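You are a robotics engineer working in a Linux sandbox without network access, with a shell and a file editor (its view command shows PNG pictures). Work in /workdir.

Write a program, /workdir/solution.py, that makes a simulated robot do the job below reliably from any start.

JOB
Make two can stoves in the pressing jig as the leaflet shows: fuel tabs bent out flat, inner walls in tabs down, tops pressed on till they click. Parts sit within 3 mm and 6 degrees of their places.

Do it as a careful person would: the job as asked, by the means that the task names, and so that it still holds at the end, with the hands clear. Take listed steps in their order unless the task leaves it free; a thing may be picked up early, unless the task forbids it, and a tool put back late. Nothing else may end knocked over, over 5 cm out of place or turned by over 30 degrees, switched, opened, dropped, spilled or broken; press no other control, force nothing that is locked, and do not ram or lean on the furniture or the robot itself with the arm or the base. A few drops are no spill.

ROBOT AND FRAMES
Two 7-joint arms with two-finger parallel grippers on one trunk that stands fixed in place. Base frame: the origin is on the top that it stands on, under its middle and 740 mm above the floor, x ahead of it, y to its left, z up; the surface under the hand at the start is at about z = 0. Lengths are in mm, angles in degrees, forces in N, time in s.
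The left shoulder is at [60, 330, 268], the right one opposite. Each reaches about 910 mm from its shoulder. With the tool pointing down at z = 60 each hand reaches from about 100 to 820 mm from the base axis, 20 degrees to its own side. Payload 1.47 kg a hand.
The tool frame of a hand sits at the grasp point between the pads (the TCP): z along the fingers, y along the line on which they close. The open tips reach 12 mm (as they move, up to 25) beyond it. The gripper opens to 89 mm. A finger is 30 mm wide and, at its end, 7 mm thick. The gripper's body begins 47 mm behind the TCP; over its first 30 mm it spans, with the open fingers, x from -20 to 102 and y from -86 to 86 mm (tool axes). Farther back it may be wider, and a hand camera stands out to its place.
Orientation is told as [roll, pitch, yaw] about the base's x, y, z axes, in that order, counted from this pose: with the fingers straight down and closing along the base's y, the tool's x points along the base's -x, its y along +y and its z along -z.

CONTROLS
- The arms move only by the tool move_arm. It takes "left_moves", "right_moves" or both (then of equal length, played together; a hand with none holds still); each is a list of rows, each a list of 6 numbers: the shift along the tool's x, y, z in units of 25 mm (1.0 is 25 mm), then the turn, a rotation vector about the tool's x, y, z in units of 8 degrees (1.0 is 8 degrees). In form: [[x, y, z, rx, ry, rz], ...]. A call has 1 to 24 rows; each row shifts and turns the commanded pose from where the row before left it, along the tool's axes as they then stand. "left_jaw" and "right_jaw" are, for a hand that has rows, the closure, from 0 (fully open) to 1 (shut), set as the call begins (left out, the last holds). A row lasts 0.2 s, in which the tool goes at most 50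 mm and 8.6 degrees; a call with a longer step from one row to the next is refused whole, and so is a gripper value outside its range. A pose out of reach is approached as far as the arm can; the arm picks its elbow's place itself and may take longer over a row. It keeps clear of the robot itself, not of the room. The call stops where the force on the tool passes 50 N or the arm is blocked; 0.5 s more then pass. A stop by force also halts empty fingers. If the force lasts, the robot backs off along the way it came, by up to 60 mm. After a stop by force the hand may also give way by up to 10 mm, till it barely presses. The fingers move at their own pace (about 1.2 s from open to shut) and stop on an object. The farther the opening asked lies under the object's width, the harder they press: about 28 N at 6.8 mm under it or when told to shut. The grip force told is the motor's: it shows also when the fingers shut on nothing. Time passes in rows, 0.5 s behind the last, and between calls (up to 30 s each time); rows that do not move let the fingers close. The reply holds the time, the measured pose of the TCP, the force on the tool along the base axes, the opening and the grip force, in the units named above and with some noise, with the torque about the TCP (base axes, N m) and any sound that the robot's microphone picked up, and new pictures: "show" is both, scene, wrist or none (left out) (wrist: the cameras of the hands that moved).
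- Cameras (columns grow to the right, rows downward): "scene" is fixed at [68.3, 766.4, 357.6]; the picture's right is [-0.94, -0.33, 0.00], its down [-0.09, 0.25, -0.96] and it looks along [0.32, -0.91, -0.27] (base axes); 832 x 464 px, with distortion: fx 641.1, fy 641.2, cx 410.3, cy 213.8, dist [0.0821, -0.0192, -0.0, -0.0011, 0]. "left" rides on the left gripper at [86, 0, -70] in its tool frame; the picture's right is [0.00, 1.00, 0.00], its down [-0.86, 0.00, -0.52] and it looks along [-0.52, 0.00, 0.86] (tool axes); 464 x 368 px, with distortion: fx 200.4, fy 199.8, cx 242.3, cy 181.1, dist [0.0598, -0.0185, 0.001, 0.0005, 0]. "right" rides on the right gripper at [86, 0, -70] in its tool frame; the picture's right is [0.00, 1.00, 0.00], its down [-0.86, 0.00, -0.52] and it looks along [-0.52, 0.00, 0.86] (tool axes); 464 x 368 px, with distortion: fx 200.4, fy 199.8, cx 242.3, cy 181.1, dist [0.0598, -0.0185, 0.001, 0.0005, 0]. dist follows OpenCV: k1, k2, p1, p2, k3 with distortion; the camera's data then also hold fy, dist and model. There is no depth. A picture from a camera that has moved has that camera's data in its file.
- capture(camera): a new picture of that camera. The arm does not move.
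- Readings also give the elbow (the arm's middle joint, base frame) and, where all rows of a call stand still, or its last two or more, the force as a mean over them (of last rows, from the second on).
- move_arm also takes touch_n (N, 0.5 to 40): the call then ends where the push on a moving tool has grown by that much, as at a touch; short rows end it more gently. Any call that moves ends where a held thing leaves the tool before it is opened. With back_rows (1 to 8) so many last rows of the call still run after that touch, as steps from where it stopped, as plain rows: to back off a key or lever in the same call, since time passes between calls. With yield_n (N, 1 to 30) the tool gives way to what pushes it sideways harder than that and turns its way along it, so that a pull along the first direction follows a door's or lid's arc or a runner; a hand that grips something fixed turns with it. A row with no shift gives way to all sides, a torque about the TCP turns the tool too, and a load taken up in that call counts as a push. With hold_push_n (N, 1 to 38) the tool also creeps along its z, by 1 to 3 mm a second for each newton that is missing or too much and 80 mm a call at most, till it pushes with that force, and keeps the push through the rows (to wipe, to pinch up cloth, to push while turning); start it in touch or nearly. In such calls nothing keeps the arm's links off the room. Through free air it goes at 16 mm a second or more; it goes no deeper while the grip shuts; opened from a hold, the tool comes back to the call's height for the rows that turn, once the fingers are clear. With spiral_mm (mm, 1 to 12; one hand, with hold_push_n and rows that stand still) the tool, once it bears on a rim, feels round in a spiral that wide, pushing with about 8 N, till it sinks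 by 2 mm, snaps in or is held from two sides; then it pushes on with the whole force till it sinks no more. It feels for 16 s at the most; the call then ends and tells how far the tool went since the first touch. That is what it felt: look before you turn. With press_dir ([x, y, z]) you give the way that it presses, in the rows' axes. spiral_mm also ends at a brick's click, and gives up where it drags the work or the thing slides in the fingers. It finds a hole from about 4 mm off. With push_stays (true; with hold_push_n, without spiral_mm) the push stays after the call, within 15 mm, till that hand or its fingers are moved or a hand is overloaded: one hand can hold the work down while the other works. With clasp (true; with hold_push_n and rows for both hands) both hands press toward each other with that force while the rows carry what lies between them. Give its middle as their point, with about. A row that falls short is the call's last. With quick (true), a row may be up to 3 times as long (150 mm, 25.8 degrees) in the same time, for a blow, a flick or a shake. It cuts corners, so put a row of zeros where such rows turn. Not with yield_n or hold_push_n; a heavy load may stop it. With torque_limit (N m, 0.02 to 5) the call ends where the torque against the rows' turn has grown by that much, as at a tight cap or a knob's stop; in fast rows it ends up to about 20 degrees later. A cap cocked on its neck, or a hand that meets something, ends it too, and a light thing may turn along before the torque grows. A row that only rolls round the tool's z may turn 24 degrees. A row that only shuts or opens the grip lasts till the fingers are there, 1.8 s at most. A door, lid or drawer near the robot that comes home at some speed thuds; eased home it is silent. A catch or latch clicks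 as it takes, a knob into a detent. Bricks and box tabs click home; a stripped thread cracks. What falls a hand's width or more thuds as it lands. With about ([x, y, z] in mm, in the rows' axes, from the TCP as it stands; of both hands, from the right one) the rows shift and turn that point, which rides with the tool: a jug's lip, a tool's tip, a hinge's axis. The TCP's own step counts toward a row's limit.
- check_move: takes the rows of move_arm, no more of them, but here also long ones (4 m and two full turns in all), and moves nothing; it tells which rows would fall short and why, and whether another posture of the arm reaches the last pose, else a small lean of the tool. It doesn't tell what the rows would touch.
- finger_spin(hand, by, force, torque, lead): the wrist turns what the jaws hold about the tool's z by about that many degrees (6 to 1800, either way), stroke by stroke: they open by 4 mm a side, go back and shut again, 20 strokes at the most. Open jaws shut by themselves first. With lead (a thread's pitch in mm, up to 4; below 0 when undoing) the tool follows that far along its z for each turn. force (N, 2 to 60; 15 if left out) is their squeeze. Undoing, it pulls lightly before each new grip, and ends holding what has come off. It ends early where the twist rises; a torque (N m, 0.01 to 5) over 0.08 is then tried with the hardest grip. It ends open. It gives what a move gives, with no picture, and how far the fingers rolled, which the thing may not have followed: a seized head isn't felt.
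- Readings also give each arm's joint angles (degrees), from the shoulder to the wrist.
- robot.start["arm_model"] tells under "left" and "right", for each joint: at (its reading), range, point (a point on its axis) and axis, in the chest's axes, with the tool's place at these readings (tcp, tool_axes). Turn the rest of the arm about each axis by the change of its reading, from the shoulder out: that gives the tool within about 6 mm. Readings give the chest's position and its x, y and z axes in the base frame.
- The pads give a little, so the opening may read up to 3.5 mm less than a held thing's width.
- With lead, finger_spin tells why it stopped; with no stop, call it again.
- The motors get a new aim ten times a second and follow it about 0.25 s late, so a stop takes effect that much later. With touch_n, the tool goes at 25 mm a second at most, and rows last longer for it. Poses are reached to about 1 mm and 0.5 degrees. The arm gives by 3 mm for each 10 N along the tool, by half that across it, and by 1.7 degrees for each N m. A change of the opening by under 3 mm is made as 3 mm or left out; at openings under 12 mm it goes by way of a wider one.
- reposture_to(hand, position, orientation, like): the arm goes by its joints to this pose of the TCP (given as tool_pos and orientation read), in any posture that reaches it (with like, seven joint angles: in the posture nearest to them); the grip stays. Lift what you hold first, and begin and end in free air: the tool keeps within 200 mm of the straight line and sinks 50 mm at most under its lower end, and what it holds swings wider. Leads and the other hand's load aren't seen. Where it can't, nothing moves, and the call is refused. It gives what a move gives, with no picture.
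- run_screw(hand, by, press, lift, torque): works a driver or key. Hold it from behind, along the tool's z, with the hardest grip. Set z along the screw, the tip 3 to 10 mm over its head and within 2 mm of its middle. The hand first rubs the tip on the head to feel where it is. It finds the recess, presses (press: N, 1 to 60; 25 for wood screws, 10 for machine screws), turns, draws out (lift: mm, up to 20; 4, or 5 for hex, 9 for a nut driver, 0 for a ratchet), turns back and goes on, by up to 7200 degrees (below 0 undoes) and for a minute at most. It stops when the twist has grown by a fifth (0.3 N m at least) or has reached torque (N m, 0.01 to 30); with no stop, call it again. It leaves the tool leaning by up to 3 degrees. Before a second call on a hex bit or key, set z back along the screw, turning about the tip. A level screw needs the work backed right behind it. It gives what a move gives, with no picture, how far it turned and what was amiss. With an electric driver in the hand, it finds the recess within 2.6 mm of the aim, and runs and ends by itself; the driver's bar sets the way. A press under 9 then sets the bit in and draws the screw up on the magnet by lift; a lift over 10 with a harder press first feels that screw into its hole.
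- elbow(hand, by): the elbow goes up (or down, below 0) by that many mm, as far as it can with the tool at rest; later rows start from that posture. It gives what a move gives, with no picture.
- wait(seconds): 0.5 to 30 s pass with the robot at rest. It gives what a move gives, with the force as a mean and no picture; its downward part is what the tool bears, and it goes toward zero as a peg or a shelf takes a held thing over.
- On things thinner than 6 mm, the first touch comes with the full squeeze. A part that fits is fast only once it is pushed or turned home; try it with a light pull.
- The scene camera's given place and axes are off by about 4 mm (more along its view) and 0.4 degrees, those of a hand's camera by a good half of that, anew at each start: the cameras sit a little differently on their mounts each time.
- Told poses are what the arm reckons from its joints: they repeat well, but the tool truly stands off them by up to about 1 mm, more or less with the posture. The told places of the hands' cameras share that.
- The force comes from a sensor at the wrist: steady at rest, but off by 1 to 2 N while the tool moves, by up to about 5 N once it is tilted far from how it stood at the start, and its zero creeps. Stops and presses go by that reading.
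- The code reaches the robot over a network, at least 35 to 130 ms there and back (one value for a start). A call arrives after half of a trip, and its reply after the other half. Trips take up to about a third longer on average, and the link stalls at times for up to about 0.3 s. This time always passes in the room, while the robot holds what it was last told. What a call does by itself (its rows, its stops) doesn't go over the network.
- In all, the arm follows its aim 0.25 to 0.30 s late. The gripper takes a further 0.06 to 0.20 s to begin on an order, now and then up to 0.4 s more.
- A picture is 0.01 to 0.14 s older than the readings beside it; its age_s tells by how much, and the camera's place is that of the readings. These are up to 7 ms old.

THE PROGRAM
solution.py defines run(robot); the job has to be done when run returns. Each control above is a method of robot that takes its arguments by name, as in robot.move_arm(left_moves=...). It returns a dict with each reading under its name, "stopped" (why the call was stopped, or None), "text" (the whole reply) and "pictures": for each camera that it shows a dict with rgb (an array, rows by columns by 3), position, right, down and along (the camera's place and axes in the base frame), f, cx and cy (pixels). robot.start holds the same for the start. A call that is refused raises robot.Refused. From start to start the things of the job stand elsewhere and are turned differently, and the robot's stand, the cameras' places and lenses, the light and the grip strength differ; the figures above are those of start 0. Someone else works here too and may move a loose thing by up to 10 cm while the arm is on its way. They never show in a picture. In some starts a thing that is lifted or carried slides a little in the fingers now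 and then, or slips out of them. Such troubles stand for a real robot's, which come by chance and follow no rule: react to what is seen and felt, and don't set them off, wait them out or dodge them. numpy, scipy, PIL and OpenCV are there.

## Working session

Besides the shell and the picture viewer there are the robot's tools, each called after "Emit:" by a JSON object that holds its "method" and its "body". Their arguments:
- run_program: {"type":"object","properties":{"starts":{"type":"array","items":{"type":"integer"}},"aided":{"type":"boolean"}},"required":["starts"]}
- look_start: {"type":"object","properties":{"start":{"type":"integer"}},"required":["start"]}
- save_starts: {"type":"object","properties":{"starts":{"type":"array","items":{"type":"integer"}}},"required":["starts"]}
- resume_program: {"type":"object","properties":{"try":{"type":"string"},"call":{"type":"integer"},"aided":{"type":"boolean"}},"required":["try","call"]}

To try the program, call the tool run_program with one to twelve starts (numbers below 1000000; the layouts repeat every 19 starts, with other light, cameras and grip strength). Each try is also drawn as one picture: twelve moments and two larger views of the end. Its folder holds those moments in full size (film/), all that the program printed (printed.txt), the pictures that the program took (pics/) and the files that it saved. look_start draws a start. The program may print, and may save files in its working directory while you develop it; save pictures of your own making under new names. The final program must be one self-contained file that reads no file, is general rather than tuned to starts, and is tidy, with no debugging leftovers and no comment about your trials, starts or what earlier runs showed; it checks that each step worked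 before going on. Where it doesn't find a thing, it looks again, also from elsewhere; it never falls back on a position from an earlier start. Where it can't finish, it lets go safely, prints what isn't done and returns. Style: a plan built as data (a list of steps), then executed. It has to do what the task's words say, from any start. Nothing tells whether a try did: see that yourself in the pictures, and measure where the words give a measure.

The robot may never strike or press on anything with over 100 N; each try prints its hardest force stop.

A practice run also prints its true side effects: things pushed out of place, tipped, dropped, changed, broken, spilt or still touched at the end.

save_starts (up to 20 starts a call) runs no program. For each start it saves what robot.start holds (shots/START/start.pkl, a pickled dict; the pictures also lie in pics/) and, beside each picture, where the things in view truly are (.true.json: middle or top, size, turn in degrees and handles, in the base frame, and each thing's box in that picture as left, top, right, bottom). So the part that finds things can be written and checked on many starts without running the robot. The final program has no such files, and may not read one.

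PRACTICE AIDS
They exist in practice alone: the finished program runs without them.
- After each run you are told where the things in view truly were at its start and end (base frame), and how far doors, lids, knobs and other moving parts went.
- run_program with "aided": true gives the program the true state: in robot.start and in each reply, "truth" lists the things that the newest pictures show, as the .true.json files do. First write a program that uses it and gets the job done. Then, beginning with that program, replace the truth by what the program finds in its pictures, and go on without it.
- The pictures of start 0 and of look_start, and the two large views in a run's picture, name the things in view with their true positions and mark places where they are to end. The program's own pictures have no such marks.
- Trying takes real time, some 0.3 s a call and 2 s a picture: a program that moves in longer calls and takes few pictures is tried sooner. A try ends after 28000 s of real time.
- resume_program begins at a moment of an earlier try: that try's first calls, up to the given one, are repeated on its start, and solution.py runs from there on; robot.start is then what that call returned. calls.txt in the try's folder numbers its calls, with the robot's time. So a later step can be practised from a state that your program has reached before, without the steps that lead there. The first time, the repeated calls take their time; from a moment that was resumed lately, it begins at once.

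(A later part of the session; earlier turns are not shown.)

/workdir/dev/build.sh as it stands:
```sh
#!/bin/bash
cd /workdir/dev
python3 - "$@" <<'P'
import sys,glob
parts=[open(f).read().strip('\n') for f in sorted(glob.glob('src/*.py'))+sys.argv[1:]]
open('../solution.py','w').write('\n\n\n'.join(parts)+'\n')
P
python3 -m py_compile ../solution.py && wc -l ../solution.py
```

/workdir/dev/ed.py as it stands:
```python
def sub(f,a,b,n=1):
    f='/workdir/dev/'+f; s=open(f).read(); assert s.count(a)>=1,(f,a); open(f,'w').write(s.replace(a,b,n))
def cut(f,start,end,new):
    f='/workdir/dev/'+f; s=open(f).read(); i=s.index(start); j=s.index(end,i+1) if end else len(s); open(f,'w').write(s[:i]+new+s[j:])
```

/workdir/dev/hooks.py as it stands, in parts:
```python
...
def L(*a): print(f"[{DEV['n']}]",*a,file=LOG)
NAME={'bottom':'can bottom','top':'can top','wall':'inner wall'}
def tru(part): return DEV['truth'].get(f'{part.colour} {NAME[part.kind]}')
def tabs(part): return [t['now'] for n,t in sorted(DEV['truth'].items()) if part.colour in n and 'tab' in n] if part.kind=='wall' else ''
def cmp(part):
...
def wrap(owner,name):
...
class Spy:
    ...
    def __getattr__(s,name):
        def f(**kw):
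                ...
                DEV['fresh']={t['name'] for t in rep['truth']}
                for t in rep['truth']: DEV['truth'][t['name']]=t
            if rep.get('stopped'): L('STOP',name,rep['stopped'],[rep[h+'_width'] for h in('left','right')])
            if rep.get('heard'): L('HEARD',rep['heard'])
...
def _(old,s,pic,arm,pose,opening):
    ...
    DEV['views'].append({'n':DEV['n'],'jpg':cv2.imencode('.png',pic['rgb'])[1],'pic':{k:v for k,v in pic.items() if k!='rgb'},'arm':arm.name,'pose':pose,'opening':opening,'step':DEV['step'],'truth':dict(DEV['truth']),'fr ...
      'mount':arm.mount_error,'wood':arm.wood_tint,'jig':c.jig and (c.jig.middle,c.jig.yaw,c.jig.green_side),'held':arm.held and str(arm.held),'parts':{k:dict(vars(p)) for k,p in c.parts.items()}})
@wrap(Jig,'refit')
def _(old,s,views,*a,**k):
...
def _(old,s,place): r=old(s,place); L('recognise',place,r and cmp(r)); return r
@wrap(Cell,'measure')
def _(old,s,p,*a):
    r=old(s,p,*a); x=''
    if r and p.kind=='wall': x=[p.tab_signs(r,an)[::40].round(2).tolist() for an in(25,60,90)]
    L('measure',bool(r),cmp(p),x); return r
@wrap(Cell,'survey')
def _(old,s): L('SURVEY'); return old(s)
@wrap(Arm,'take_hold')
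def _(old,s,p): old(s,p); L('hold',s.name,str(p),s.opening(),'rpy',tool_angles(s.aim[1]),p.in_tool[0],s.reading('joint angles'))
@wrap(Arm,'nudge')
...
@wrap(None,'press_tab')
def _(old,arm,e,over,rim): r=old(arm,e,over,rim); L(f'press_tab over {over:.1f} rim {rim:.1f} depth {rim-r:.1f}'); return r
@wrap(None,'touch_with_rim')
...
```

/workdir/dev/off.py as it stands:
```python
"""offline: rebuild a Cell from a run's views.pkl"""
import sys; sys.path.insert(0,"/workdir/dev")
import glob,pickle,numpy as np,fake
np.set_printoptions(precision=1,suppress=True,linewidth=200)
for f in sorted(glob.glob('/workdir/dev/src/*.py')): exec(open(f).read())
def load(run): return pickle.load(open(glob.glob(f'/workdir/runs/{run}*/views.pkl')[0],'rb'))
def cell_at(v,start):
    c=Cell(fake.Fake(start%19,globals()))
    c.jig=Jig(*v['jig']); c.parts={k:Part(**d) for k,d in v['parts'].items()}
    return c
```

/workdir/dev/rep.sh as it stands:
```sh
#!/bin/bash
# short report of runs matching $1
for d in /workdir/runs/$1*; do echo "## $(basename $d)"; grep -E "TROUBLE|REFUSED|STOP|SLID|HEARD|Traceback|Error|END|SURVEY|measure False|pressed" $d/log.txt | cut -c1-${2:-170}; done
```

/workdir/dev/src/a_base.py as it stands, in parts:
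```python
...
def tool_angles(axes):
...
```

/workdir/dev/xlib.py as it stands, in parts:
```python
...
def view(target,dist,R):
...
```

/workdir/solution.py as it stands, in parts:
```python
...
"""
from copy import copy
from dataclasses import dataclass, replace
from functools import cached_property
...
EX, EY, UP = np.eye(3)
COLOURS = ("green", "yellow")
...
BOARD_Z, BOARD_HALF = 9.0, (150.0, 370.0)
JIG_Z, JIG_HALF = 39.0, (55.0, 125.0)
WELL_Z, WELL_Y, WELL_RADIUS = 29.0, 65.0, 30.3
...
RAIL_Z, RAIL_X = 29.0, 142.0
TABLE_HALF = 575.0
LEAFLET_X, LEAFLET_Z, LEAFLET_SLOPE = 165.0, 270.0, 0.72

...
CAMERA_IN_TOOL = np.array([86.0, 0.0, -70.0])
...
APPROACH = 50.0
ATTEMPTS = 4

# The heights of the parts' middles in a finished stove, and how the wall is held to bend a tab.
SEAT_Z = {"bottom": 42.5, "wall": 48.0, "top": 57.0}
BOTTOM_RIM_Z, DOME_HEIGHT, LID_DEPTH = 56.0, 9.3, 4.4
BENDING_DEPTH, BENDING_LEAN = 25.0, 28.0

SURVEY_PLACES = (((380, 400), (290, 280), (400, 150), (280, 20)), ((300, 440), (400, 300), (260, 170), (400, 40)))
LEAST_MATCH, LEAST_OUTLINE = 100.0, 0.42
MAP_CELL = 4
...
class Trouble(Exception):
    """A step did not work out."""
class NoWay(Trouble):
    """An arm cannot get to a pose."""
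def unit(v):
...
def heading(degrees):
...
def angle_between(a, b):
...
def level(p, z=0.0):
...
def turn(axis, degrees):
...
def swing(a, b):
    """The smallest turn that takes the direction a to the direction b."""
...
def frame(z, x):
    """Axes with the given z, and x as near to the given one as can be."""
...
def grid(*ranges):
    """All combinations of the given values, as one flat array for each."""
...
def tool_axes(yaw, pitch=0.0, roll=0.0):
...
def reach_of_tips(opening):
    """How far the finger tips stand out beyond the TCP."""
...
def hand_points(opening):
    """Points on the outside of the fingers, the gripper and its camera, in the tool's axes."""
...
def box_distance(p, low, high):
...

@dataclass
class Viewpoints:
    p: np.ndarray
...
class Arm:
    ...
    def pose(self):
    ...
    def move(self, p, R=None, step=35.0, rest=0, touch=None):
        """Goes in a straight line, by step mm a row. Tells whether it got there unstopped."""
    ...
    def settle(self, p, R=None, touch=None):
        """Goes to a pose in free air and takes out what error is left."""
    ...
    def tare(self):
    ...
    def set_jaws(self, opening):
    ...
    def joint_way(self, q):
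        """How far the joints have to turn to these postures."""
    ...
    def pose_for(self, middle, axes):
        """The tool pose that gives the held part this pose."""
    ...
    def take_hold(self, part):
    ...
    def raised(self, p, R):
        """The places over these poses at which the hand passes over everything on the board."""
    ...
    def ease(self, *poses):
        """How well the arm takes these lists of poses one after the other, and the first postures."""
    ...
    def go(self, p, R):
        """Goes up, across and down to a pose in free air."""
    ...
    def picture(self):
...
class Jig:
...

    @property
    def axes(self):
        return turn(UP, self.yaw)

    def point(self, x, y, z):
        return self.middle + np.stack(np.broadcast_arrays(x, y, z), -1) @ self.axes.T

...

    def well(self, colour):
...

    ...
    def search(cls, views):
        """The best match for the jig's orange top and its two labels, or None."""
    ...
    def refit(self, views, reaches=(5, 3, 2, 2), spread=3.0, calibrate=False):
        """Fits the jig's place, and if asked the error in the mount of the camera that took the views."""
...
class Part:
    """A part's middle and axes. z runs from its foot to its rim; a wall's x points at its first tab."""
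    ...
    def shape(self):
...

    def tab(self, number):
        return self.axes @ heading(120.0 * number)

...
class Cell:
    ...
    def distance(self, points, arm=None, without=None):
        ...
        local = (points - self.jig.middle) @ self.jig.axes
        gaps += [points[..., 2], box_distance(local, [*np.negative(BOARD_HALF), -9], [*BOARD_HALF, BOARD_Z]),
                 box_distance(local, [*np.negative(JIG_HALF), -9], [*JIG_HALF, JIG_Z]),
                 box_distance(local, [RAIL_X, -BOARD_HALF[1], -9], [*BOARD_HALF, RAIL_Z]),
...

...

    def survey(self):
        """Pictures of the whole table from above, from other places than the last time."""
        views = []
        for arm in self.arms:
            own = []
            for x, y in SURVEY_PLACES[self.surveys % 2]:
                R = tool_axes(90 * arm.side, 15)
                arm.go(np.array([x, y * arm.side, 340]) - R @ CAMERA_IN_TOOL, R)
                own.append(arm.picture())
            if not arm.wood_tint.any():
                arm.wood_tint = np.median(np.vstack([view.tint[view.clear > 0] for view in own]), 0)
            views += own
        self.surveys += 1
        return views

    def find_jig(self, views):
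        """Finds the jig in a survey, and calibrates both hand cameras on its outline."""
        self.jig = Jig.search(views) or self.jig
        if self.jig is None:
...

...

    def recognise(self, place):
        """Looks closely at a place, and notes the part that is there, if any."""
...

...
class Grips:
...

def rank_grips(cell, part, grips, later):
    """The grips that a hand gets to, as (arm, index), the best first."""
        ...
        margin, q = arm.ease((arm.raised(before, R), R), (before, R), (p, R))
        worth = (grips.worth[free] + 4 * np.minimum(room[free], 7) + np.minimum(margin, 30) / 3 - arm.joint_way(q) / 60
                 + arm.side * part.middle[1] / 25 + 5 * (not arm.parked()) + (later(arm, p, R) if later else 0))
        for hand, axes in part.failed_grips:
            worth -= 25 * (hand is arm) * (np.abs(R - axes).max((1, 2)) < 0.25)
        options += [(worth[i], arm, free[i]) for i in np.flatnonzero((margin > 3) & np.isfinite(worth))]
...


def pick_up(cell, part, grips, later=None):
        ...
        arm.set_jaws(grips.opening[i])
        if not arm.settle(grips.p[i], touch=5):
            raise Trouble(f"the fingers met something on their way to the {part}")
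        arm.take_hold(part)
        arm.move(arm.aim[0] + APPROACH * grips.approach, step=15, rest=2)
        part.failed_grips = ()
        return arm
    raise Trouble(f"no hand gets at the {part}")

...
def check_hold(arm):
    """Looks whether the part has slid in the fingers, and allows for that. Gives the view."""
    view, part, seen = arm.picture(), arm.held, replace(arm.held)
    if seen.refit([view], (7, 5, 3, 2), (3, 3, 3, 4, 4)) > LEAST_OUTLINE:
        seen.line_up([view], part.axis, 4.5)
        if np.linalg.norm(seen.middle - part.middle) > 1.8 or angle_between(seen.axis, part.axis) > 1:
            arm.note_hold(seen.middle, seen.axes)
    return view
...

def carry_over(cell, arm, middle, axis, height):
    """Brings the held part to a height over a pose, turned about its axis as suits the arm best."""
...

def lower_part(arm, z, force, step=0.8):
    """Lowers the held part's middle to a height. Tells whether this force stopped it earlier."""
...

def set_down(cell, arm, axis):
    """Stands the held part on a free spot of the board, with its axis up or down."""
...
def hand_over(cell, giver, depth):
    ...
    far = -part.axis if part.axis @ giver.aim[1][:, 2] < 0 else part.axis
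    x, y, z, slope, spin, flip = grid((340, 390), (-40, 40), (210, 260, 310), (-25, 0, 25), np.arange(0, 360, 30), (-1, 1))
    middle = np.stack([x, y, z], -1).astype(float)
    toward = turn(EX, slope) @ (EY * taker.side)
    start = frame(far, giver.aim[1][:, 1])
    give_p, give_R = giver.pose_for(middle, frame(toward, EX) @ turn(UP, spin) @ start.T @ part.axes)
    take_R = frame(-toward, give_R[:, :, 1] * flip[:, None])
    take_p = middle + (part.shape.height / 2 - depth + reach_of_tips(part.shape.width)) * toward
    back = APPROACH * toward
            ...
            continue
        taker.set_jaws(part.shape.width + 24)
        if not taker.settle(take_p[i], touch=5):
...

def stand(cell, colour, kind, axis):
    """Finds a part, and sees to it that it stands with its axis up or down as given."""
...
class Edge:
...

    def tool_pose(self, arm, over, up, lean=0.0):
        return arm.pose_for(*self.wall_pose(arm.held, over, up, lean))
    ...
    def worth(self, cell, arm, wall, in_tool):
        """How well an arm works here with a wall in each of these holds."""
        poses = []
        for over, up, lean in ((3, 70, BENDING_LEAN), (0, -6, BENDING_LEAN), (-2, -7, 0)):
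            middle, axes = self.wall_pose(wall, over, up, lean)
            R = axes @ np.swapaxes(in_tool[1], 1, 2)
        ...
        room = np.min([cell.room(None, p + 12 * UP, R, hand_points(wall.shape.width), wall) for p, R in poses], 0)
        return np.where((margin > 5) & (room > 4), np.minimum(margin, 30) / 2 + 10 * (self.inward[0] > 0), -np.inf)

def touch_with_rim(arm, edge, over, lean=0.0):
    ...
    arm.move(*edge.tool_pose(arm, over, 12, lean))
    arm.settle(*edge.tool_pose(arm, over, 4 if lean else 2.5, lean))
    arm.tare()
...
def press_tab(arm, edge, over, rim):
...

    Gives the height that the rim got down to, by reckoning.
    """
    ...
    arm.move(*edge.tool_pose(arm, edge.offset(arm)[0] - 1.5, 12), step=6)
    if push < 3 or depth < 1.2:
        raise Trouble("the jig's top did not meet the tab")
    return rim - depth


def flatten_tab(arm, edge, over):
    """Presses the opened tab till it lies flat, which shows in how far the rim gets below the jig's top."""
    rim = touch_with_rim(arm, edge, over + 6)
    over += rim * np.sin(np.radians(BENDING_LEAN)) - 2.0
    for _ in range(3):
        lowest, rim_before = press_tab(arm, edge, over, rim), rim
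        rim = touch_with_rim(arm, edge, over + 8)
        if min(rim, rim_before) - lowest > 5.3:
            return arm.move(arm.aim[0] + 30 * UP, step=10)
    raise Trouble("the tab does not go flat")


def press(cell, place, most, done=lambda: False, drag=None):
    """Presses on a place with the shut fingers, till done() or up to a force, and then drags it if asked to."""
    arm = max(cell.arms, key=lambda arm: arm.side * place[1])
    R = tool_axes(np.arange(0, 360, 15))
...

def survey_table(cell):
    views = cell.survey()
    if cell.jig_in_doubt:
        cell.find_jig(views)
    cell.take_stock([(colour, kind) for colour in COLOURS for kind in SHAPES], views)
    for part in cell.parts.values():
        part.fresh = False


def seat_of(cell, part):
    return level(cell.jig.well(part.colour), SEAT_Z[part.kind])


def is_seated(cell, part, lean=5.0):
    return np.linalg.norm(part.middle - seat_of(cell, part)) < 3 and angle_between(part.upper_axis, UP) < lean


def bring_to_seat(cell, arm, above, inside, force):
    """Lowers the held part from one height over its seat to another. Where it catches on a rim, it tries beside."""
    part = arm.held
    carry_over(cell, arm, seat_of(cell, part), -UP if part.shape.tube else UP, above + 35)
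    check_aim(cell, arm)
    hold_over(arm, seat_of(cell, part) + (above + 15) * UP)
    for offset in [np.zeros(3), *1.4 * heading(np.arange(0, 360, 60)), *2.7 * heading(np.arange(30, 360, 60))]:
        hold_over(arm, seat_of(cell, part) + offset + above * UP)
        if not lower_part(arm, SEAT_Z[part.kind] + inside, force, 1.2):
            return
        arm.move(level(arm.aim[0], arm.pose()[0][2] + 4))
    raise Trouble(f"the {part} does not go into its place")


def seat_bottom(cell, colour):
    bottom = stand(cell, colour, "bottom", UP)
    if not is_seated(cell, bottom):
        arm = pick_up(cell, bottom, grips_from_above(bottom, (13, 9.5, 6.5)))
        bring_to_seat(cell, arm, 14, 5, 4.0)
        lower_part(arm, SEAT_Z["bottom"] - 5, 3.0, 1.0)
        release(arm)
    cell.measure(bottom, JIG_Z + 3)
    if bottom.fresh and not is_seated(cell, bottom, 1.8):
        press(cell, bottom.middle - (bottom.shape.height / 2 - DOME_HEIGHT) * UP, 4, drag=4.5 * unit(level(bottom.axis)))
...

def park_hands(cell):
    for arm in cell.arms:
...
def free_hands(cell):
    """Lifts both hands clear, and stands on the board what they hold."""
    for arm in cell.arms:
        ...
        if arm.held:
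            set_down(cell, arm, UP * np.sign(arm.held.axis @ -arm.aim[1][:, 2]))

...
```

```bash
cd /workdir/dev; cp -r src src_029
cat > /tmp/e1.py <<'E'
import sys; sys.path.insert(0,'/workdir/dev')
from ed import *
A,B,D,E,F,G=('src/%s.py'%n for n in('a_base','b_arm','d_parts','e_cell','f_moves','g_steps'))
sub(A,'TABLE_HALF = 575.0\n','TABLE_HALF, ROOM_WALL_Y = 590.0, -620.0\n')
sub(A,'ATTEMPTS = 4','ATTEMPTS = 6')
cut(A,'# The heights of the parts','LEAST_MATCH','''# In a stove: the heights of the parts' middles, and those below which the parts are hidden.
SEAT_Z = {"bottom": 42.5, "wall": 48.0, "top": 57.0}
HIDDEN_Z = {"bottom": 42.0, "wall": 58.0, "top": 60.0}
DOME_HEIGHT, LID_DEPTH = 9.3, 4.4

# How deep the fingers hold a wall to bend a tab, and how far it leans away from the jig meanwhile.
BENDING_DEPTH, OPENING_LEAN, FLATTENING_LEAN = 25.0, 28.0, -3.0

SURVEY_PLACES = (((380, 380), (290, 270), (400, 150), (280, 20)), ((280, 400), (400, 300), (260, 170), (400, 40)))
''')

# parts
sub(D,'''    def tab(self, number):''','''    @property
    def crown(self):
        """The way to the end that is on top in a stove."""
        return -self.axis if self.shape.tube else self.axis

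    def tab(self, number):''')

# cell
sub(E,'''        gaps += [points[..., 2], box_distance(local, [*np.negative(BOARD_HALF), -9], [*BOARD_HALF, BOARD_Z]),
''','''        gaps += [points[..., 2], points[..., 1] - self.jig.middle[1] - ROOM_WALL_Y,
                 box_distance(local, [*np.negative(BOARD_HALF), -9], [*BOARD_HALF, BOARD_Z]),
''')
cut(E,'    def survey(self):','    def find_jig','''    def survey(self):
        """Pictures of the whole table from above, from other places than the last time."""
        views, middle = [], self.jig.middle[1] if self.jig else 0
        self.surveys += 1
        for arm in self.arms:
            own, R = [], tool_axes(90 * arm.side, 15)
            for x, y in SURVEY_PLACES[1 - self.surveys % 2]:
                with suppress(NoWay):
                    arm.go(np.array([x, middle + y * arm.side, 340]) - R @ CAMERA_IN_TOOL, R)
                    own.append(arm.picture())
            if not own:
                raise Trouble(f"the {arm.name} camera does not get over the table")
            if not arm.wood_tint.any():
                arm.wood_tint = np.median(np.vstack([view.tint[view.clear > 0] for view in own]), 0)
            views += own
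        return views

''')
sub(A,'from copy import copy\n','from contextlib import suppress\nfrom copy import copy\n')
cut(E,'    def recognise(self, place):',None,'''    def seat(self, part):
        return level(self.jig.well(part.colour), SEAT_Z[part.kind])

    def recognise(self, place):
        """Looks closely at a place, and notes the part that is there, if any."""
        on_jig = np.all(np.abs((place - self.jig.middle) @ self.jig.axes)[:2] < JIG_HALF)
        views = self.close_ups(level(place, 50) if on_jig else place)
        for attitudes in ([UP], [-UP, *heading(np.arange(0, 360, 45))]):
            guesses = [Part(kind, None, level(place, ground + 19), frame(axis, EX + 0.3 * EY))
                       for kind in SHAPES for axis in attitudes for ground in ((WELL_Z, JIG_Z) if on_jig else (7,))]
            matches = [guess.search(views) for guess in guesses]
            best = int(np.argmax([score for score, _ in matches]))
            seen = replace(guesses[best], colour=matches[best][1], fresh=True)
            if matches[best][0] > LEAST_MATCH and seen.refit(views) > LEAST_OUTLINE:
                part = self.parts.setdefault((seen.colour, seen.kind), seen)
                part.middle, part.axes, part.lost = seen.middle, seen.axes, False
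                part.flat_tabs = 3 if part.flat_tabs == 3 else 0
                part.stand_straight(views)
                if part.shape.tube:
                    part.find_tabs(views)
                return part
        return None

    def take_stock(self, wanted, views=None):
        """Searches the table until the wanted parts are found. Gives the names of those that are not."""
        def missing():
            return [" ".join(key) for key in wanted if key not in self.parts or self.parts[key].lost]

        for thorough in (False, False, True):
            for place in likely_places(views or self.survey(), self.jig) if missing() else ():
                known = any(not part.lost and np.linalg.norm((part.middle - place)[:2]) < 34 for part in self.parts.values())
                if missing() and (thorough or not known):
                    self.recognise(place)
            views = None
        return missing()

    def measure(self, part):
        """Measures a part where it is expected. Tells whether it is there."""
        views = self.close_ups(part.middle + 8 * UP)
        if np.linalg.norm((part.middle - self.jig.middle)[:2]) < 100:
            self.refit_jig(views)
        seen = replace(part)
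        if np.linalg.norm((part.middle - self.seat(part))[:2]) < 12:
            part.fresh = seen.refit(views, above=HIDDEN_Z[part.kind]) > LEAST_OUTLINE
        else:
            score, colour = seen.search(views, 4, 5)
            part.fresh = score > LEAST_MATCH and colour == part.colour and seen.refit(views) > LEAST_OUTLINE
            seen.stand_straight(views)
            if seen.shape.tube:
                seen.find_tabs(views, part.axes)
        if part.fresh:
            part.middle, part.axes = seen.middle, seen.axes
        return part.fresh

    def find(self, colour, kind):
        """A part with its present pose, wherever it has got to. The last place to look is down in its stove."""
        part = self.parts[colour, kind]
        part.lost = part.lost or not (part.fresh or self.measure(part))
        if self.take_stock([(colour, kind)]):
            part.middle, part.axes = self.seat(part), swing(part.crown, UP) @ part.axes
            part.lost = not self.measure(part)
        if part.lost:
            raise Trouble(f"the {part} is not to be found")
        part.fresh = False
        return part
''')

# moves
sub(F,'''def rank_grips(''','''def grips_across(part):
    """Grips on a lying part, which leave its crown free for the other hand and keep off a wall's tabs."""
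    roll, past_axis, gap = grid((0, -15, 15, -30, 30), (8, 4), (24, 16, 10))
    down = frame(part.crown, -UP)[:, 0]
    R = turn(part.crown, roll) @ frame(down, -part.crown)
    p = part.middle + 9 * part.shape.tube * part.crown + (past_axis - reach_of_tips(part.shape.width))[:, None] * R[:, :, 2]
    return Grips(p, R, part.shape.width + gap, gap + 3 * past_axis - np.abs(roll) / 3, -down)


def rank_grips(''')
sub(F,'4 * np.minimum(room[free], 7)','4 * np.minimum(room[free], 8)')
sub(F,'worth -= 25 * (hand is arm) * (np.abs(R - axes).max((1, 2)) < 0.25)',
      'worth -= (10 + 15 * (hand is arm)) * (np.abs(np.sum(R * axes, 1)).min(1) > 0.97)')
cut(F,'''        if not arm.settle(grips.p[i], touch=5):''','''        arm.take_hold(part)''','''        if not arm.settle(grips.p[i], touch=5):
            if np.linalg.norm(arm.pose()[0] - grips.p[i]) > 2.5:
                arm.move(grips.p[i] + APPROACH * grips.approach)
                raise Trouble(f"the fingers met something on their way to the {part}")
            arm.move(arm.pose()[0] + grips.approach, grips.R[i])
''')
sub(F,'''        if np.linalg.norm(seen.middle - part.middle) > 1.8 or angle_between(seen.axis, part.axis) > 1:
''','''        shift, ray = seen.middle - part.middle, unit(part.middle - view.place)
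        if np.linalg.norm(shift - 0.55 * (shift @ ray) * ray) > 1.5 or angle_between(seen.axis, part.axis) > 1:
''')
sub(F,'''"""Looks whether the part has slid in the fingers, and allows for that. Gives the view."""''',
 '''"""Looks whether the part has slid in the fingers, and allows for that. Gives the view.

    One picture tells distance less well than direction, so a shift along the line of sight counts less.
    """''')
cut(F,'def carry_over(','def lower_part(','''def resting_axes(arm):
    """The held part's axes as it is put down: on the end away from the hand, or lying if it is held across."""
    along = arm.held.in_tool[1][2, 2]
    down = np.sign(along) * arm.held.axis if abs(along) > 0.6 else arm.pose()[1][:, 2]
    return swing(down, -UP) @ arm.held.axes


def carry_over(cell, arm, middle, height):
    """Brings the held part to a height over a place, turned about the vertical as suits the arm best."""
    part = arm.held
    p, R = arm.pose_for(middle, turn(UP, np.arange(0, 360, 15)) @ resting_axes(arm))
    margin, q = arm.ease((arm.raised(p + height * UP, R), R), (p, R))
    room = np.min([cell.room(arm, p, R, hand_points(part.shape.width + gap)) for gap in (0, 14)], 0)
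    worth = np.minimum(margin, 35) + 2 * np.minimum(room, 20) - arm.joint_way(q) / 15
    for i in np.argsort(-worth)[:8]:
        if margin[i] > 3:
            with suppress(NoWay):
                return arm.go(p[i] + height * UP, R[i])
    raise NoWay(f"the {arm.name} arm cannot bring the {part} to its place")


def hold_over(arm, middle):
    """Holds the part with its middle at a place in free air, and takes the force there as zero."""
    if not arm.settle(*arm.pose_for(middle, resting_axes(arm))):
        raise Trouble(f"the {arm.held} cannot be brought to its place")
    arm.tare()


''')
cut(F,'def set_down(','''    x, y, z, slope''','''def set_down(cell, arm):
    """Puts the held part on a free spot of the board."""
    part = arm.held
    height = part.shape.height / 2 if abs(resting_axes(arm)[2, 2]) > 0.9 else part.shape.width / 2 + 3
    for spot in cell.free_spots(arm):
        middle = spot + height * UP
        try:
            carry_over(cell, arm, middle, 25)
        except NoWay:
            continue
        check_hold(arm)
        hold_over(arm, middle + 5 * UP)
        if not lower_part(arm, middle[2] - 10, 2.0, 1.5):
            raise Trouble(f"the {part} did not meet the board")
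        return release(arm)
    raise Trouble(f"there is no place to set the {part} down")


def hand_over(cell, giver):
    """The other hand takes the part by its crown, with its fingers across the giver's."""
    part, taker = giver.held, cell.other(giver)
''')
sub(F,'start = frame(far, giver.aim[1][:, 1])','start = frame(part.crown, giver.aim[1][:, 1])')
sub(F,'(part.shape.height / 2 - depth + reach_of_tips(part.shape.width)) * toward','(reach_of_tips(part.shape.width) - 0.1 * part.shape.height) * toward')
sub(F,'taker.set_jaws(part.shape.width + 24)','taker.set_jaws(part.shape.width + 18)')
cut(F,'def stand(','@dataclass\nclass Edge','''def stand(cell, colour, kind):
    """Finds a part, and sees to it that it stands with its crown up."""
    part = cell.find(colour, kind)
    lean = angle_between(part.crown, UP)
    if lean > 45:
        grips = (grips_across(part) if lean < 135 else grips_past_tabs(part) if part.shape.tube
                 else grips_from_above(part, (0.6 * part.shape.height,)))
        set_down(cell, hand_over(cell, pick_up(cell, part, grips)))
        if angle_between(cell.find(colour, kind).crown, UP) > 45:
            raise Trouble(f"the {part} does not stand the right way up")
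    return part


''')
s=open('/workdir/dev/'+F).read().replace('BENDING_LEAN','OPENING_LEAN').replace('lean=0.0','lean=FLATTENING_LEAN'); open('/workdir/dev/'+F,'w').write(s)
sub(F,'(-2, -7, 0))','(-2, -7, FLATTENING_LEAN))')
sub(F,'''        """How well an arm works here with a wall in each of these holds."""''','''        """How well an arm works here with a wall in each of these holds.

        At the far edge the loaded arm springs back toward the jig, so that the edge does not skip the tab.
        """''')
sub(F,'10 * (self.inward[0] > 0)','40 * (self.inward[0] < 0)')
sub(F,'4 if lean else 2.5','4 if lean > 0 else 2.5')
sub(F,'''    Gives the height that the rim got down to, by reckoning.''','''    Gives the height that the rim got down to by reckoning, or None if the tab was not met.''')
sub(F,'''    if push < 3 or depth < 1.2:
        raise Trouble("the jig's top did not meet the tab")
    return rim - depth''','''    return rim - depth if push > 3 and depth > 1.2 else None''')
cut(F,'def flatten_tab(','def press(','''def flatten_tab(arm, edge, over):
    """Presses the opened tab. Tells whether it lies flat, which shows in how far the rim gets below the jig's top."""
    rim = touch_with_rim(arm, edge, over + 6)
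    over += rim * np.sin(np.radians(OPENING_LEAN)) - 2.0
    for _ in range(3):
        lowest, rim_before = press_tab(arm, edge, over, rim), rim
        if lowest is None:
            break
        rim = touch_with_rim(arm, edge, over + 8)
        if min(rim, rim_before) - lowest > 5.3:
            return True
    return False


''')

# steps
cut(G,'def survey_table','def park_hands','''def survey_table(cell):
    views = cell.survey()
    if cell.jig_in_doubt:
        cell.find_jig(views)
    missing = cell.take_stock([(colour, kind) for colour in COLOURS for kind in SHAPES], views)
    if missing:
        raise Trouble("not found: " + ", ".join(missing))
    for part in cell.parts.values():
        part.fresh = False


def is_seated(cell, part, lean=5.0, proud=2.5):
    off = part.middle - cell.seat(part)
    return np.linalg.norm(off[:2]) < 3 and -3 < off[2] < proud and angle_between(part.crown, UP) < lean


def bring_to_seat(cell, arm, above, inside, force):
    """Lowers the held part from one height over its seat to another. Where it catches on a rim, it tries beside."""
    part = arm.held
    carry_over(cell, arm, cell.seat(part), above + 35)
    check_aim(cell, arm)
    hold_over(arm, cell.seat(part) + (above + 15) * UP)
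    for offset in [np.zeros(3), *1.4 * heading(np.arange(0, 360, 60)), *2.7 * heading(np.arange(30, 360, 60))]:
        hold_over(arm, cell.seat(part) + offset + above * UP)
        if not lower_part(arm, SEAT_Z[part.kind] + inside, force, 1.2):
            return
        arm.move(level(arm.aim[0], arm.pose()[0][2] + 4))
    raise Trouble(f"the {part} does not go into its place")


def seat_bottom(cell, colour):
    bottom = stand(cell, colour, "bottom")
    if not is_seated(cell, bottom, 8, 4):
        arm = pick_up(cell, bottom, grips_from_above(bottom, (13, 9.5, 6.5)))
        bring_to_seat(cell, arm, 14, 5, 4.0)
        lower_part(arm, SEAT_Z["bottom"] - 5, 3.0, 1.0)
        release(arm)
    if cell.measure(bottom) and not is_seated(cell, bottom, 1.8):
        press(cell, bottom.middle - (bottom.shape.height / 2 - DOME_HEIGHT) * UP, 4, drag=4.5 * unit(level(bottom.axis)))
        cell.measure(bottom)
    if not bottom.fresh or not is_seated(cell, bottom):
        raise Trouble(f"the {bottom} is not seated in its well")


def turn_wall_over(cell, colour):
    stand(cell, colour, "wall").fresh = True


def bend_next_tab(cell, wall):
    """Takes the wall with a finger in line with the tab, bends the tab on an edge of the jig and sets the wall down."""
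    def suits(arm, p, R):
        hold = ((wall.middle - p)[:, None] @ R)[:, 0], np.swapaxes(R, 1, 2) @ wall.axes
        return np.max([Edge.of(cell.jig, side).worth(cell, arm, wall, hold) for side in (-1, 1)], 0)

    arm = pick_up(cell, wall, grips_from_above(wall, (BENDING_DEPTH,), wall.tab(wall.flat_tabs)), suits)
    hold = wall.in_tool[0][None], wall.in_tool[1][None]
    side = max((-1, 1), key=lambda side: Edge.of(cell.jig, side).worth(cell, arm, wall, hold)[0])
    for _ in range(3):
        arm.go(*Edge.of(cell.jig, side).tool_pose(arm, 3, 45, OPENING_LEAN))
        check_aim(cell, arm)
        edge = Edge.of(cell.jig, side)
        flat = flatten_tab(arm, edge, open_tab(arm, edge))
        arm.move(arm.aim[0] + 30 * UP, step=10)
        if flat:
            wall.flat_tabs += 1
            return set_down(cell, arm)
    raise Trouble(f"a tab of the {wall} does not go flat")


def bend_tabs(cell, colour, count):
    """Sees to it that so many of the wall's tabs are flat. A wall that got lost half done has all done again."""
    for _ in range(6):
        wall = stand(cell, colour, "wall")
        if wall.flat_tabs >= count:
            wall.fresh = True
            return wall
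        bend_next_tab(cell, wall)
    raise Trouble(f"the tabs of the {wall} are not all flat")


def insert_wall(cell, colour):
    wall = bend_tabs(cell, colour, 3)
    if not is_seated(cell, wall):
        arm = pick_up(cell, wall, grips_from_above(wall, (9, 6)))
        bring_to_seat(cell, arm, 25, 15, 1.5)
        lower_part(arm, SEAT_Z["wall"] + 6, 1.5, 2.5)
        lower_part(arm, SEAT_Z["wall"] - 4, 2.0, 1.2)
        release(arm)
    if not cell.measure(wall) or not is_seated(cell, wall):
        raise Trouble(f"the {wall} is not seated in its bottom")


def put_top_on(cell, colour):
    top = stand(cell, colour, "top")
    cell.clicks = 0
    if not is_seated(cell, top, 10, 10):
        arm = pick_up(cell, top, grips_from_above(top, (22,)))
        bring_to_seat(cell, arm, 21, 12, 3.0)
        lower_part(arm, SEAT_Z["top"] + 5, 4.0, 1.2)
        release(arm)
        top.middle = cell.seat(top) + 2 * UP
    if not cell.measure(top) or not is_seated(cell, top, 10, 10):
        raise Trouble(f"the {top} is not on its bottom")


def press_top(cell, colour):
    top = cell.parts[colour, "top"]
    if not top.fresh and not cell.clicks:
        put_top_on(cell, colour)
    top.fresh = False
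    push = press(cell, top.middle + (top.shape.height / 2 - LID_DEPTH) * UP, 42, lambda: cell.clicks)
    if not cell.clicks:
        raise Trouble(f"the {top} did not click under {push:.0f} N")
    if not cell.measure(top) or not is_seated(cell, top):
        raise Trouble(f"the {top} does not sit straight")


''')
sub(G,'''set_down(cell, arm, UP * np.sign(arm.held.axis @ -arm.aim[1][:, 2]))''','set_down(cell, arm)')
sub(G,'and stands on the board what they hold','and puts on the board what they hold')

# hooks
H='hooks.py'
sub(H,"{k:dict(vars(p)) for k,p in c.parts.items()}","{k:dict(vars(p),failed_grips=()) for k,p in c.parts.items()}")
sub(H,"""                for t in rep['truth']: DEV['truth'][t['name']]=t
""","""                held=[f'{a.held.colour} {NAME[a.held.kind]}' for a in DEV['cell'].arms if a.held] if DEV['cell'] else []
                for t in rep['truth']:
                    o=DEV['truth'].get(t['name']); t['n']=DEV['n']; t['held']=t['name'] in held
                    if o and 'centre' in t and 'tab' not in t['name'] and not t['held'] and not o['held'] and np.linalg.norm(np.subtract(t['centre'],o['centre']))>5: L('MOVED',t['name'],'since',o['n'],o['centre'],t['centre'],'tilt',t.get('tilt'))
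                    DEV['truth'][t['name']]=t
""")
sub(H,"@wrap(Jig,'refit')","""@wrap(Cell,'__init__')
def _(old,s,r): old(s,r); DEV['cell']=s
@wrap(Jig,'refit')""")
cut(H,"@wrap(Cell,'measure')","@wrap(Cell,'survey')","""@wrap(Cell,'measure')
def _(old,s,p):
    r=old(s,p); L('measure',bool(r),cmp(p)); return r
""")
sub(H,"depth {rim-r:.1f}'); return r","depth {rim-(99 if r is None else r):.1f}'); return r")
sub(H,"def _(old,s,p): old(s,p); L('hold'","def _(old,s,p): old(s,p); tru(p) and tru(p).update(held=True); L('hold'")
E
python3 /tmp/e1.py && ./build.sh hooks.py && sed -i 's/TROUBLE|/TROUBLE|MOVED|/' rep.sh; python3 -m pyflakes ../solution.py 2>/dev/null | head; grep -n "BOTTOM_RIM_Z\|seat_of\|upper_axis" src/*.py
```

```text
1671 ../solution.py
src/d_parts.py:63:    def upper_axis(self):
src/f_moves.py:13:    up = part.upper_axis
```

Emit:
{"method": "run_program", "body": {"starts": [12], "aided": true}}

```text
start 12: the program ran to its end; ended at 1739 s after 1377 calls; force stops 4, the hardest at 93 N; side effects: none; picture: runs/030_start12/film.png
truly, at the start (base frame, mm): green can bottom middle [331.0, -137.0, 23.0], turned 175.0 degrees; green inner wall middle [214.0, 222.0, 27.0], turned -21.0 degrees; yellow can bottom middle [436.0, 86.0, 23.0], turned 85.0 degrees; yellow inner wall middle [226.0, -138.0, 27.0], turned 169.0 degrees; green can top middle [300.0, 364.0, 27.0], turned -32.0 degrees; yellow can top middle [335.0, -255.0, 27.0], turned -90.0 degrees; stove leaflet middle [609.0, 14.0, 133.0], turned -89.0 degrees; pressing jig middle [335.0, 45.0, 24.0], turned -90.0 degrees; stove making board middle [335.0, 45.0, 15.0], turned -90.0 degrees; checked dish towel middle [636.0, 502.0, 24.0], its own corners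 [[645.0, 370.0, 1.0], [587.0, 469.0, 1.0], [707.0, 618.0, 1.0], [689.0, 461.0, 14.0]], 19% lying open; green camp t-shirt middle [596.0, -385.0, 35.0], its own corners (two of the hem, then the upper outer ends) [[677.0, -390.0, 2.0], [601.0, -408.0, 1.0], [580.0, -286.0, 1.0], [657.0, -458.0, 3.0]], the middle of its top edge [504.0, -333.0, 2.0], 17% lying open
truly, at the end (base frame, mm): green can bottom middle [320.0, 111.0, 43.0], turned -139.0 degrees; green inner wall middle [320.0, 111.0, 48.0], turned -146.0 degrees; yellow can bottom middle [320.0, -20.0, 43.0], turned 63.0 degrees; yellow inner wall middle [321.0, -21.0, 48.0], turned -11.0 degrees; green can top middle [320.0, 111.0, 57.0], turned -107.0 degrees; yellow can top middle [320.0, -20.0, 57.0], turned -60.0 degrees; green camp t-shirt middle [596.0, -385.0, 35.0], its own corners (two of the hem, then the upper outer ends) [[677.0, -390.0, 2.0], [601.0, -408.0, 1.0], [580.0, -286.0, 1.0], [657.0, -458.0, 3.0]], the middle of its top edge [504.0, -333.0, 2.0], 17% lying open; checked dish towel middle [636.0, 502.0, 24.0], its own corners [[645.0, 370.0, 1.0], [587.0, 469.0, 1.0], [707.0, 618.0, 1.0], [689.0, 461.0, 14.0]], 19% lying open
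truly, parts that move: one dot green fuel tab turns from 0 (shut) to 90 (open) degrees: 25 at the start, 25 to 91.9 on the way, 91.9 at the end; two dot green fuel tab turns from 0 (shut) to 90 (open) degrees: 25 at the start, 25 to 88.9 on the way, 88.9 at the end; three dot yellow fuel tab turns from 0 (shut) to 90 (open) degrees: 25 at the start, 25 to 88.2 on the way, 88.2 at the end; two dot yellow fuel tab turns from 0 (shut) to 90 (open) degrees: 25 at the start, 25 to 88.2 on the way, 88.2 at the end; one dot yellow fuel tab turns from 0 (shut) to 90 (open) degrees: 25 at the start, 25 to 88.9 on the way, 88.1 at the end; three dot green fuel tab turns from 0 (shut) to 90 (open) degrees: 25 at the start, 25 to 92.4 on the way, 92.4 at the end
Trouble at 'find the jig and the parts': the left arm was stopped on its way
Trouble at 'find the jig and the parts': the left arm was stopped on its way
Trouble at 'find the jig and the parts': the left arm was stopped on its way
```

```bash
cd /workdir/dev; ./rep.sh 030 260; head -c 5000 ../runs/030_start12/log.txt | grep -v refit | cut -c1-200 | head -50
```

```text
## 030_start12
[0] SURVEY
[83] MOVED green can bottom since 82 [331.0, -137.0, 23.0] [393.0, -183.0, 23.0] tilt 0
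[124] STOP move_arm stopped in row 4 (left hand): the force on the tool passed its limit at 89 N (the readings are from after the stop); the commanded pose is now the measured one [88.9, 88.9]
[126] STOP reposture_to stopped (left hand): the force on the tool passed its limit at 85 N (the readings are from after the stop); the commanded pose is now the measured one [90.0, 88.9]
[126] TROUBLE the left arm was stopped on its way
[126] SURVEY
[168] TROUBLE the left arm was stopped on its way
[168] SURVEY
[225] STOP move_arm stopped in row 5 (left hand): the force on the tool passed its limit at 77 N (the readings are from after the stop); the commanded pose is now the measured one [88.9, 88.9]
[227] STOP reposture_to stopped (left hand): the force on the tool passed its limit at 93 N (the readings are from after the stop); the commanded pose is now the measured one [89.7, 88.9]
[227] TROUBLE the left arm was stopped on its way
[227] SURVEY
[350] SLID [-3.6  0.   0.4] 0.0deg yellow bottom at [338.3 -19.1  90.9] tilt 0.2 | err [ 3.3 -0.1 -0.1] true tilt 0
[412] SLID [2.4 0.  0.3] 0.0deg green wall at [ 396.  -163.    51.7] tilt 180.0 | err [-1.   2.   0.7] true tilt 180 az err 2 tabs [25.0, 25.0, 25.0]
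[790] SLID [-0.7  0.  -0.3] 0.0deg yellow wall at [411.5  44.4  90.5] tilt 151.9 | err [ 0.5 -0.6  0.5] true tilt 152 az err -1 tabs [25.0, 25.0, 25.0]
[881] SLID [-1.6  0.  -1.5] 0.0deg yellow wall at [409.1  42.5  91.5] tilt 152.1 | err [ 0.1 -0.5  0.5] true tilt 152 az err -6 tabs [25.0, 25.0, 88.2]
[968] SLID [ 0.3  0.  -3.4] 0.0deg yellow wall at [407.7  44.4  93.3] tilt 152.0 | err [ 0.7 -1.6  0.3] true tilt 152 az err 9 tabs [25.0, 88.2, 88.2]
[1255] HEARD snap
[1260] pressed 18.8
[1356] HEARD snap
[1363] pressed 20.2
[1377] END 52.8978395 2105.8011631965637
[0] ===== find the jig and the parts 0.0
[0] SURVEY
[41] jig True 4 right shift [-0.9  1.7] err [0.1 0.7] yaw -0.17 [-0.2  0.3 -0.3  0.2  0.1 -0. ]
[59] jig True 4 left shift [ 1.2 -1.3] err [ 1.3 -0.5] yaw 0.12 [ 2.4  0.2  3.7  0.1 -0.3  0.1]
[71] recognise [304. 352.  26.] green top at [300.8 365.2  26.7] tilt 0.0 | err [ 0.8  1.2 -0.3] true tilt 0
[83] MOVED green can bottom since 82 [331.0, -137.0, 23.0] [393.0, -183.0, 23.0] tilt 0
[84] recognise [ 336. -248.   26.] yellow top at [ 334.9 -254.3   26.1] tilt 0.0 | err [-0.1  0.7 -0.9] true tilt 0
[96] recognise [ 332. -136.   26.] None
[108] recognise [436.  84.  26.] yellow bottom at [436.1  86.6  22.4] tilt 0.0 | err [ 0.1  0.6 -0.6] true tilt 0
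[121] recognise [224. 212.  26.] green wall at [215.4 222.6  26.6] tilt 0.0 | err [ 1.4  0.6 -0.4] true tilt 0 az err -2 tabs [25.0, 25.0, 25.0]
[124] STOP move_arm stopped in row 4 (left hand): the force on the tool passed its limit at 89 N (the readings are from after the stop); the commanded pose is now the measured one [88.9, 88.9]
[126] STOP reposture_to stopped (left hand): the force on the tool passed its limit at 85 N (the readings are from after the stop); the commanded pose is now the measured one [90.0, 88.9]
[126] TROUBLE the left arm was stopped on its way
[126] ===== find the jig and the parts 167.3
[126] SURVEY
[162] recognise [ 392. -180.   26.] green bottom at [ 392.8 -182.1   22.3] tilt 0.0 | err [-0.2  0.9 -0.7] true tilt 0
[168] TROUBLE the left arm was stopped on its way
[168] ===== find the jig and the parts 218.0
[168] SURVEY
[204] recognise [ 180. -544.   26.] None
[218] recognise [ 248. -540.   26.] None
[225] STOP move_arm stopped in row 5 (left hand): the force on the tool passed its limit at 77 N (the readings are from after the stop); the commanded pose is now the measured one [88.9, 88.9]
[227] STOP reposture_to stopped (left hand): the force on the tool passed its limit at 93 N (the readings are from after the stop); the commanded pose is now the measured one [89.7, 88.9]
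[227] TROUBLE the left arm was stopped on its way
[227] ===== find the jig and the parts 295.9
[227] SURVEY
[263] recognise [ 240. -136.   26.] yellow wall at [ 225.8 -137.2   26.4] tilt 0.0 | err [-0.2  0.8 -0.6] true tilt 0 az err -3 tabs [25.0, 25.0, 25.0]
[263] ===== seat the green bottom in its well 335.3
[275] measure True green bottom at [ 392.8 -182.1   22.2] tilt 0.0 | err [-0.2  0.9 -0.8] true tilt 0
[282] hold right green bottom 58.8 rpy [  0.   0. -30.] [-0.1 -0.  21.6] [  21.5    1.8    2.5  150.8   -0.4   27.2 -125.5]
[287] pic with green bottom at [336.1 109.1  91.2] tilt 0.1 | err [ 0.1  0.1 -0.8] true tilt 0
[287] jig True 1 right shift [-1.8  1.1] err [-0.5  0.6] yaw -0.14 
[290] held over [334.3 110.9  72.5] last seen [334.0, 111.0, 73.0]
[293] held over [334.4 110.7  57.2] last seen [334.0, 111.0, 58.0]
[294]    nudge [ 0.   0.  -1.2] at [334.4 110.4  77.7] F [-0.1  0.   0. ] M [ 30. -20.   0.] [334.6 110.5  56.1]
[295]    nudge [-0.   0.  -1.2] at [334.2 110.4  76.4] F [-0.1  0.1  0. ] M [  0. -20.   0.] [334.4 110.5  54.8]
[296]    nudge [-0.   0.  -1.2] at [334.  110.4  74.3] F [-0.1  0.2  0. ] M [-30. -20.   0.] [334.2 110.5  52.7]
[297]    nudge [-0.   0.  -1.2] at [334.  110.3  73.3] F [ 0.1  0.1 -0. ] M [ 20.   0. -10.] [334.2 110.4  51.7]
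[298]    nudge [ 0.   0.  -1.2] at [334.  110.5  72.4] F [-0.1  0.1 -0. ] M [  0. -20.   0.] [334.2 110.6  50.8]
[299]    nudge [-0.   0.  -1.2] at [334.  110.3  71.2] F [-0.2  0.1
```

View /workdir/runs/030_start12/film.png

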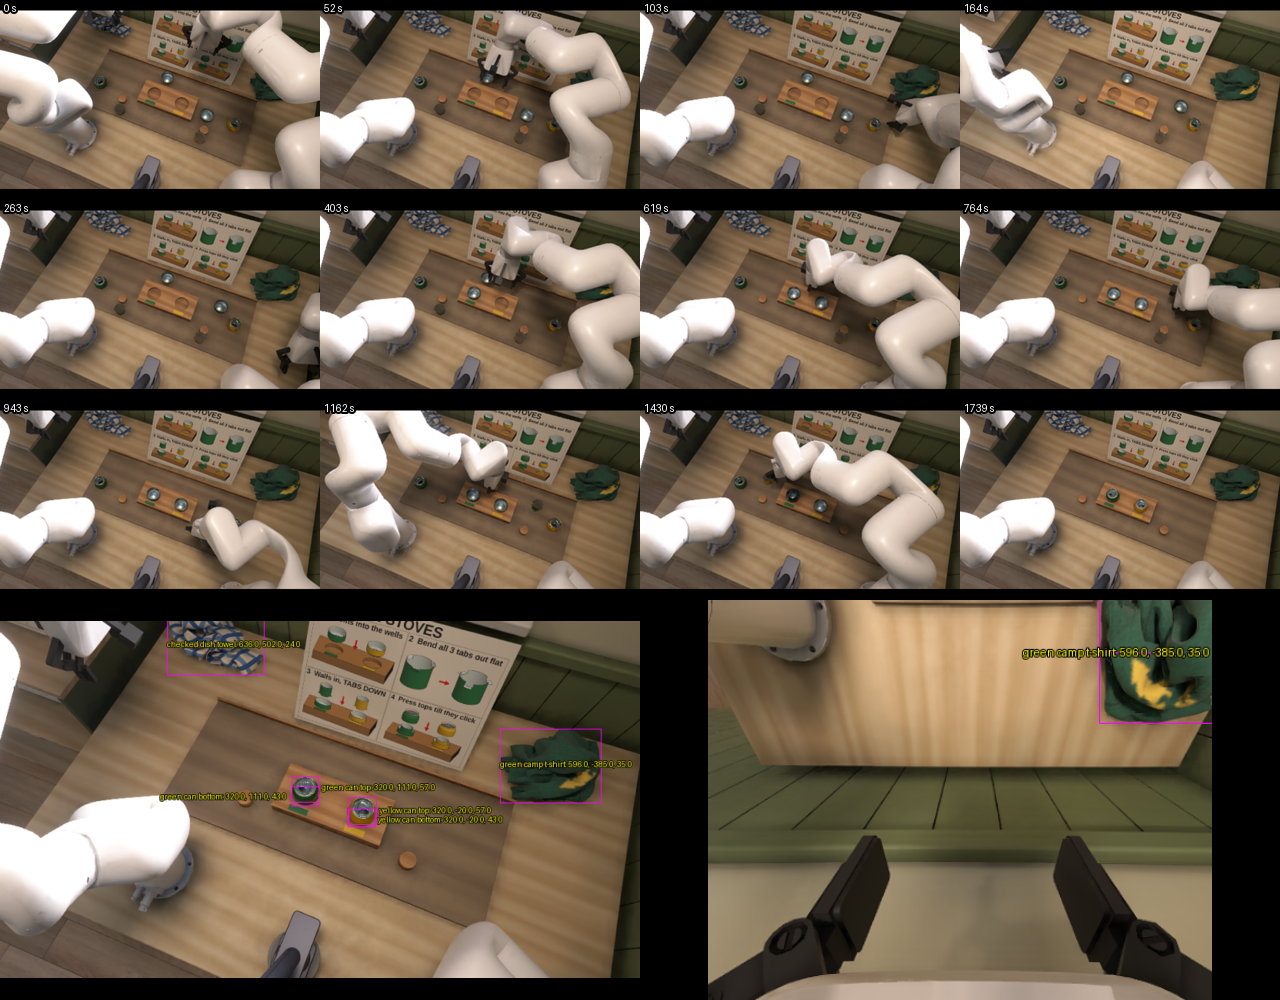

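```bash
cd /workdir/dev; cat > /tmp/v.py <<'E'
exec(open('/workdir/dev/off.py').read())
V=load('030_start12'); ims=[]
for v in V:
    if v['n']<20 and v['arm']=='left' or 120<v['n']<170 and v['arm']=='left' or 218<v['n']<230: print(v['n'],v['arm'],v['pose'][0],tool_angles(v['pose'][1]))
sel=[v for v in V if v['arm']=='left' and (v['n']<9 or 126<v['n']<136)][:4]
M=np.vstack([np.hstack([cv2.imdecode(v['jpg'],1) for v in sel[i:i+2]]) for i in(0,2)])
cv2.imwrite('/tmp/m.png',cv2.resize(M[...,::-1],None,fx=1.4,fy=1.4)); print([ (v['n'],np.round(v['pic']['position'])) for v in sel])
E
python3 /tmp/v.py; grep -n '"name"' /workdir/shots/14/pics/000_scene.true.json | head -0; python3 - <<'E'
import json,glob
seen={}
for s in range(19):
    T=[]
    for f in glob.glob(f'/workdir/shots/{s}/pics/*.true.json'): T+=json.load(open(f))['things']
    j=[t for t in T if t['name']=='pressing jig'][0]
    for t in T:
        if 'centre' in t and not any(k in t['name'] for k in('can','wall','tab')): seen.setdefault(t['name'],set()).add((t['centre'][0]-j['centre'][0],t['centre'][1]-j['centre'][1],t['centre'][2],tuple(t.get('size',()))))
for k,v in seen.items(): print(k,list(v)[:3])
E
```

```text
4 left [379.9 444.9 249.8] [ 0.2 14.8 90.2]
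7 left [289.7 335.3 249.8] [ 0.3 14.8 90.2]
10 left [400.1 214.6 249.9] [ 0.  14.9 90.1]
13 left [279.9  85.  249.8] [ 0.1 14.9 90.1]
121 left [211.8 314.2  63. ] [-0.2 40.  59.8]
129 left [280.1 509.9 249.8] [-0.2 14.9 90. ]
132 left [400.4 409.5 249.6] [-0.2 15.  90. ]
135 left [260.3 279.6 249.7] [-0.  14.9 89.8]
138 left [399.9 149.3 249.4] [ 0.  14.9 89.9]
[(4, array([381., 380., 340.])), (7, array([291., 270., 340.])), (129, array([280., 445., 340.])), (132, array([401., 344., 339.]))]
pressing jig [(0.0, 0.0, 24.0, (250.0, 110.0, 30.0))]
stove making board [(0.0, 0.0, 15.0, (740.0, 300.0, 29.0))]
stove leaflet [(276.0, 26.0, 133.0, (420.0, 193.0, 265.0)), (267.0, 55.0, 133.0, (420.0, 193.0, 265.0)), (275.0, 31.0, 133.0, (420.0, 193.0, 265.0))]
checked dish towel [(301.0, 457.0, 24.0, ())]
green camp t-shirt [(261.0, -430.0, 35.0, ())]
```

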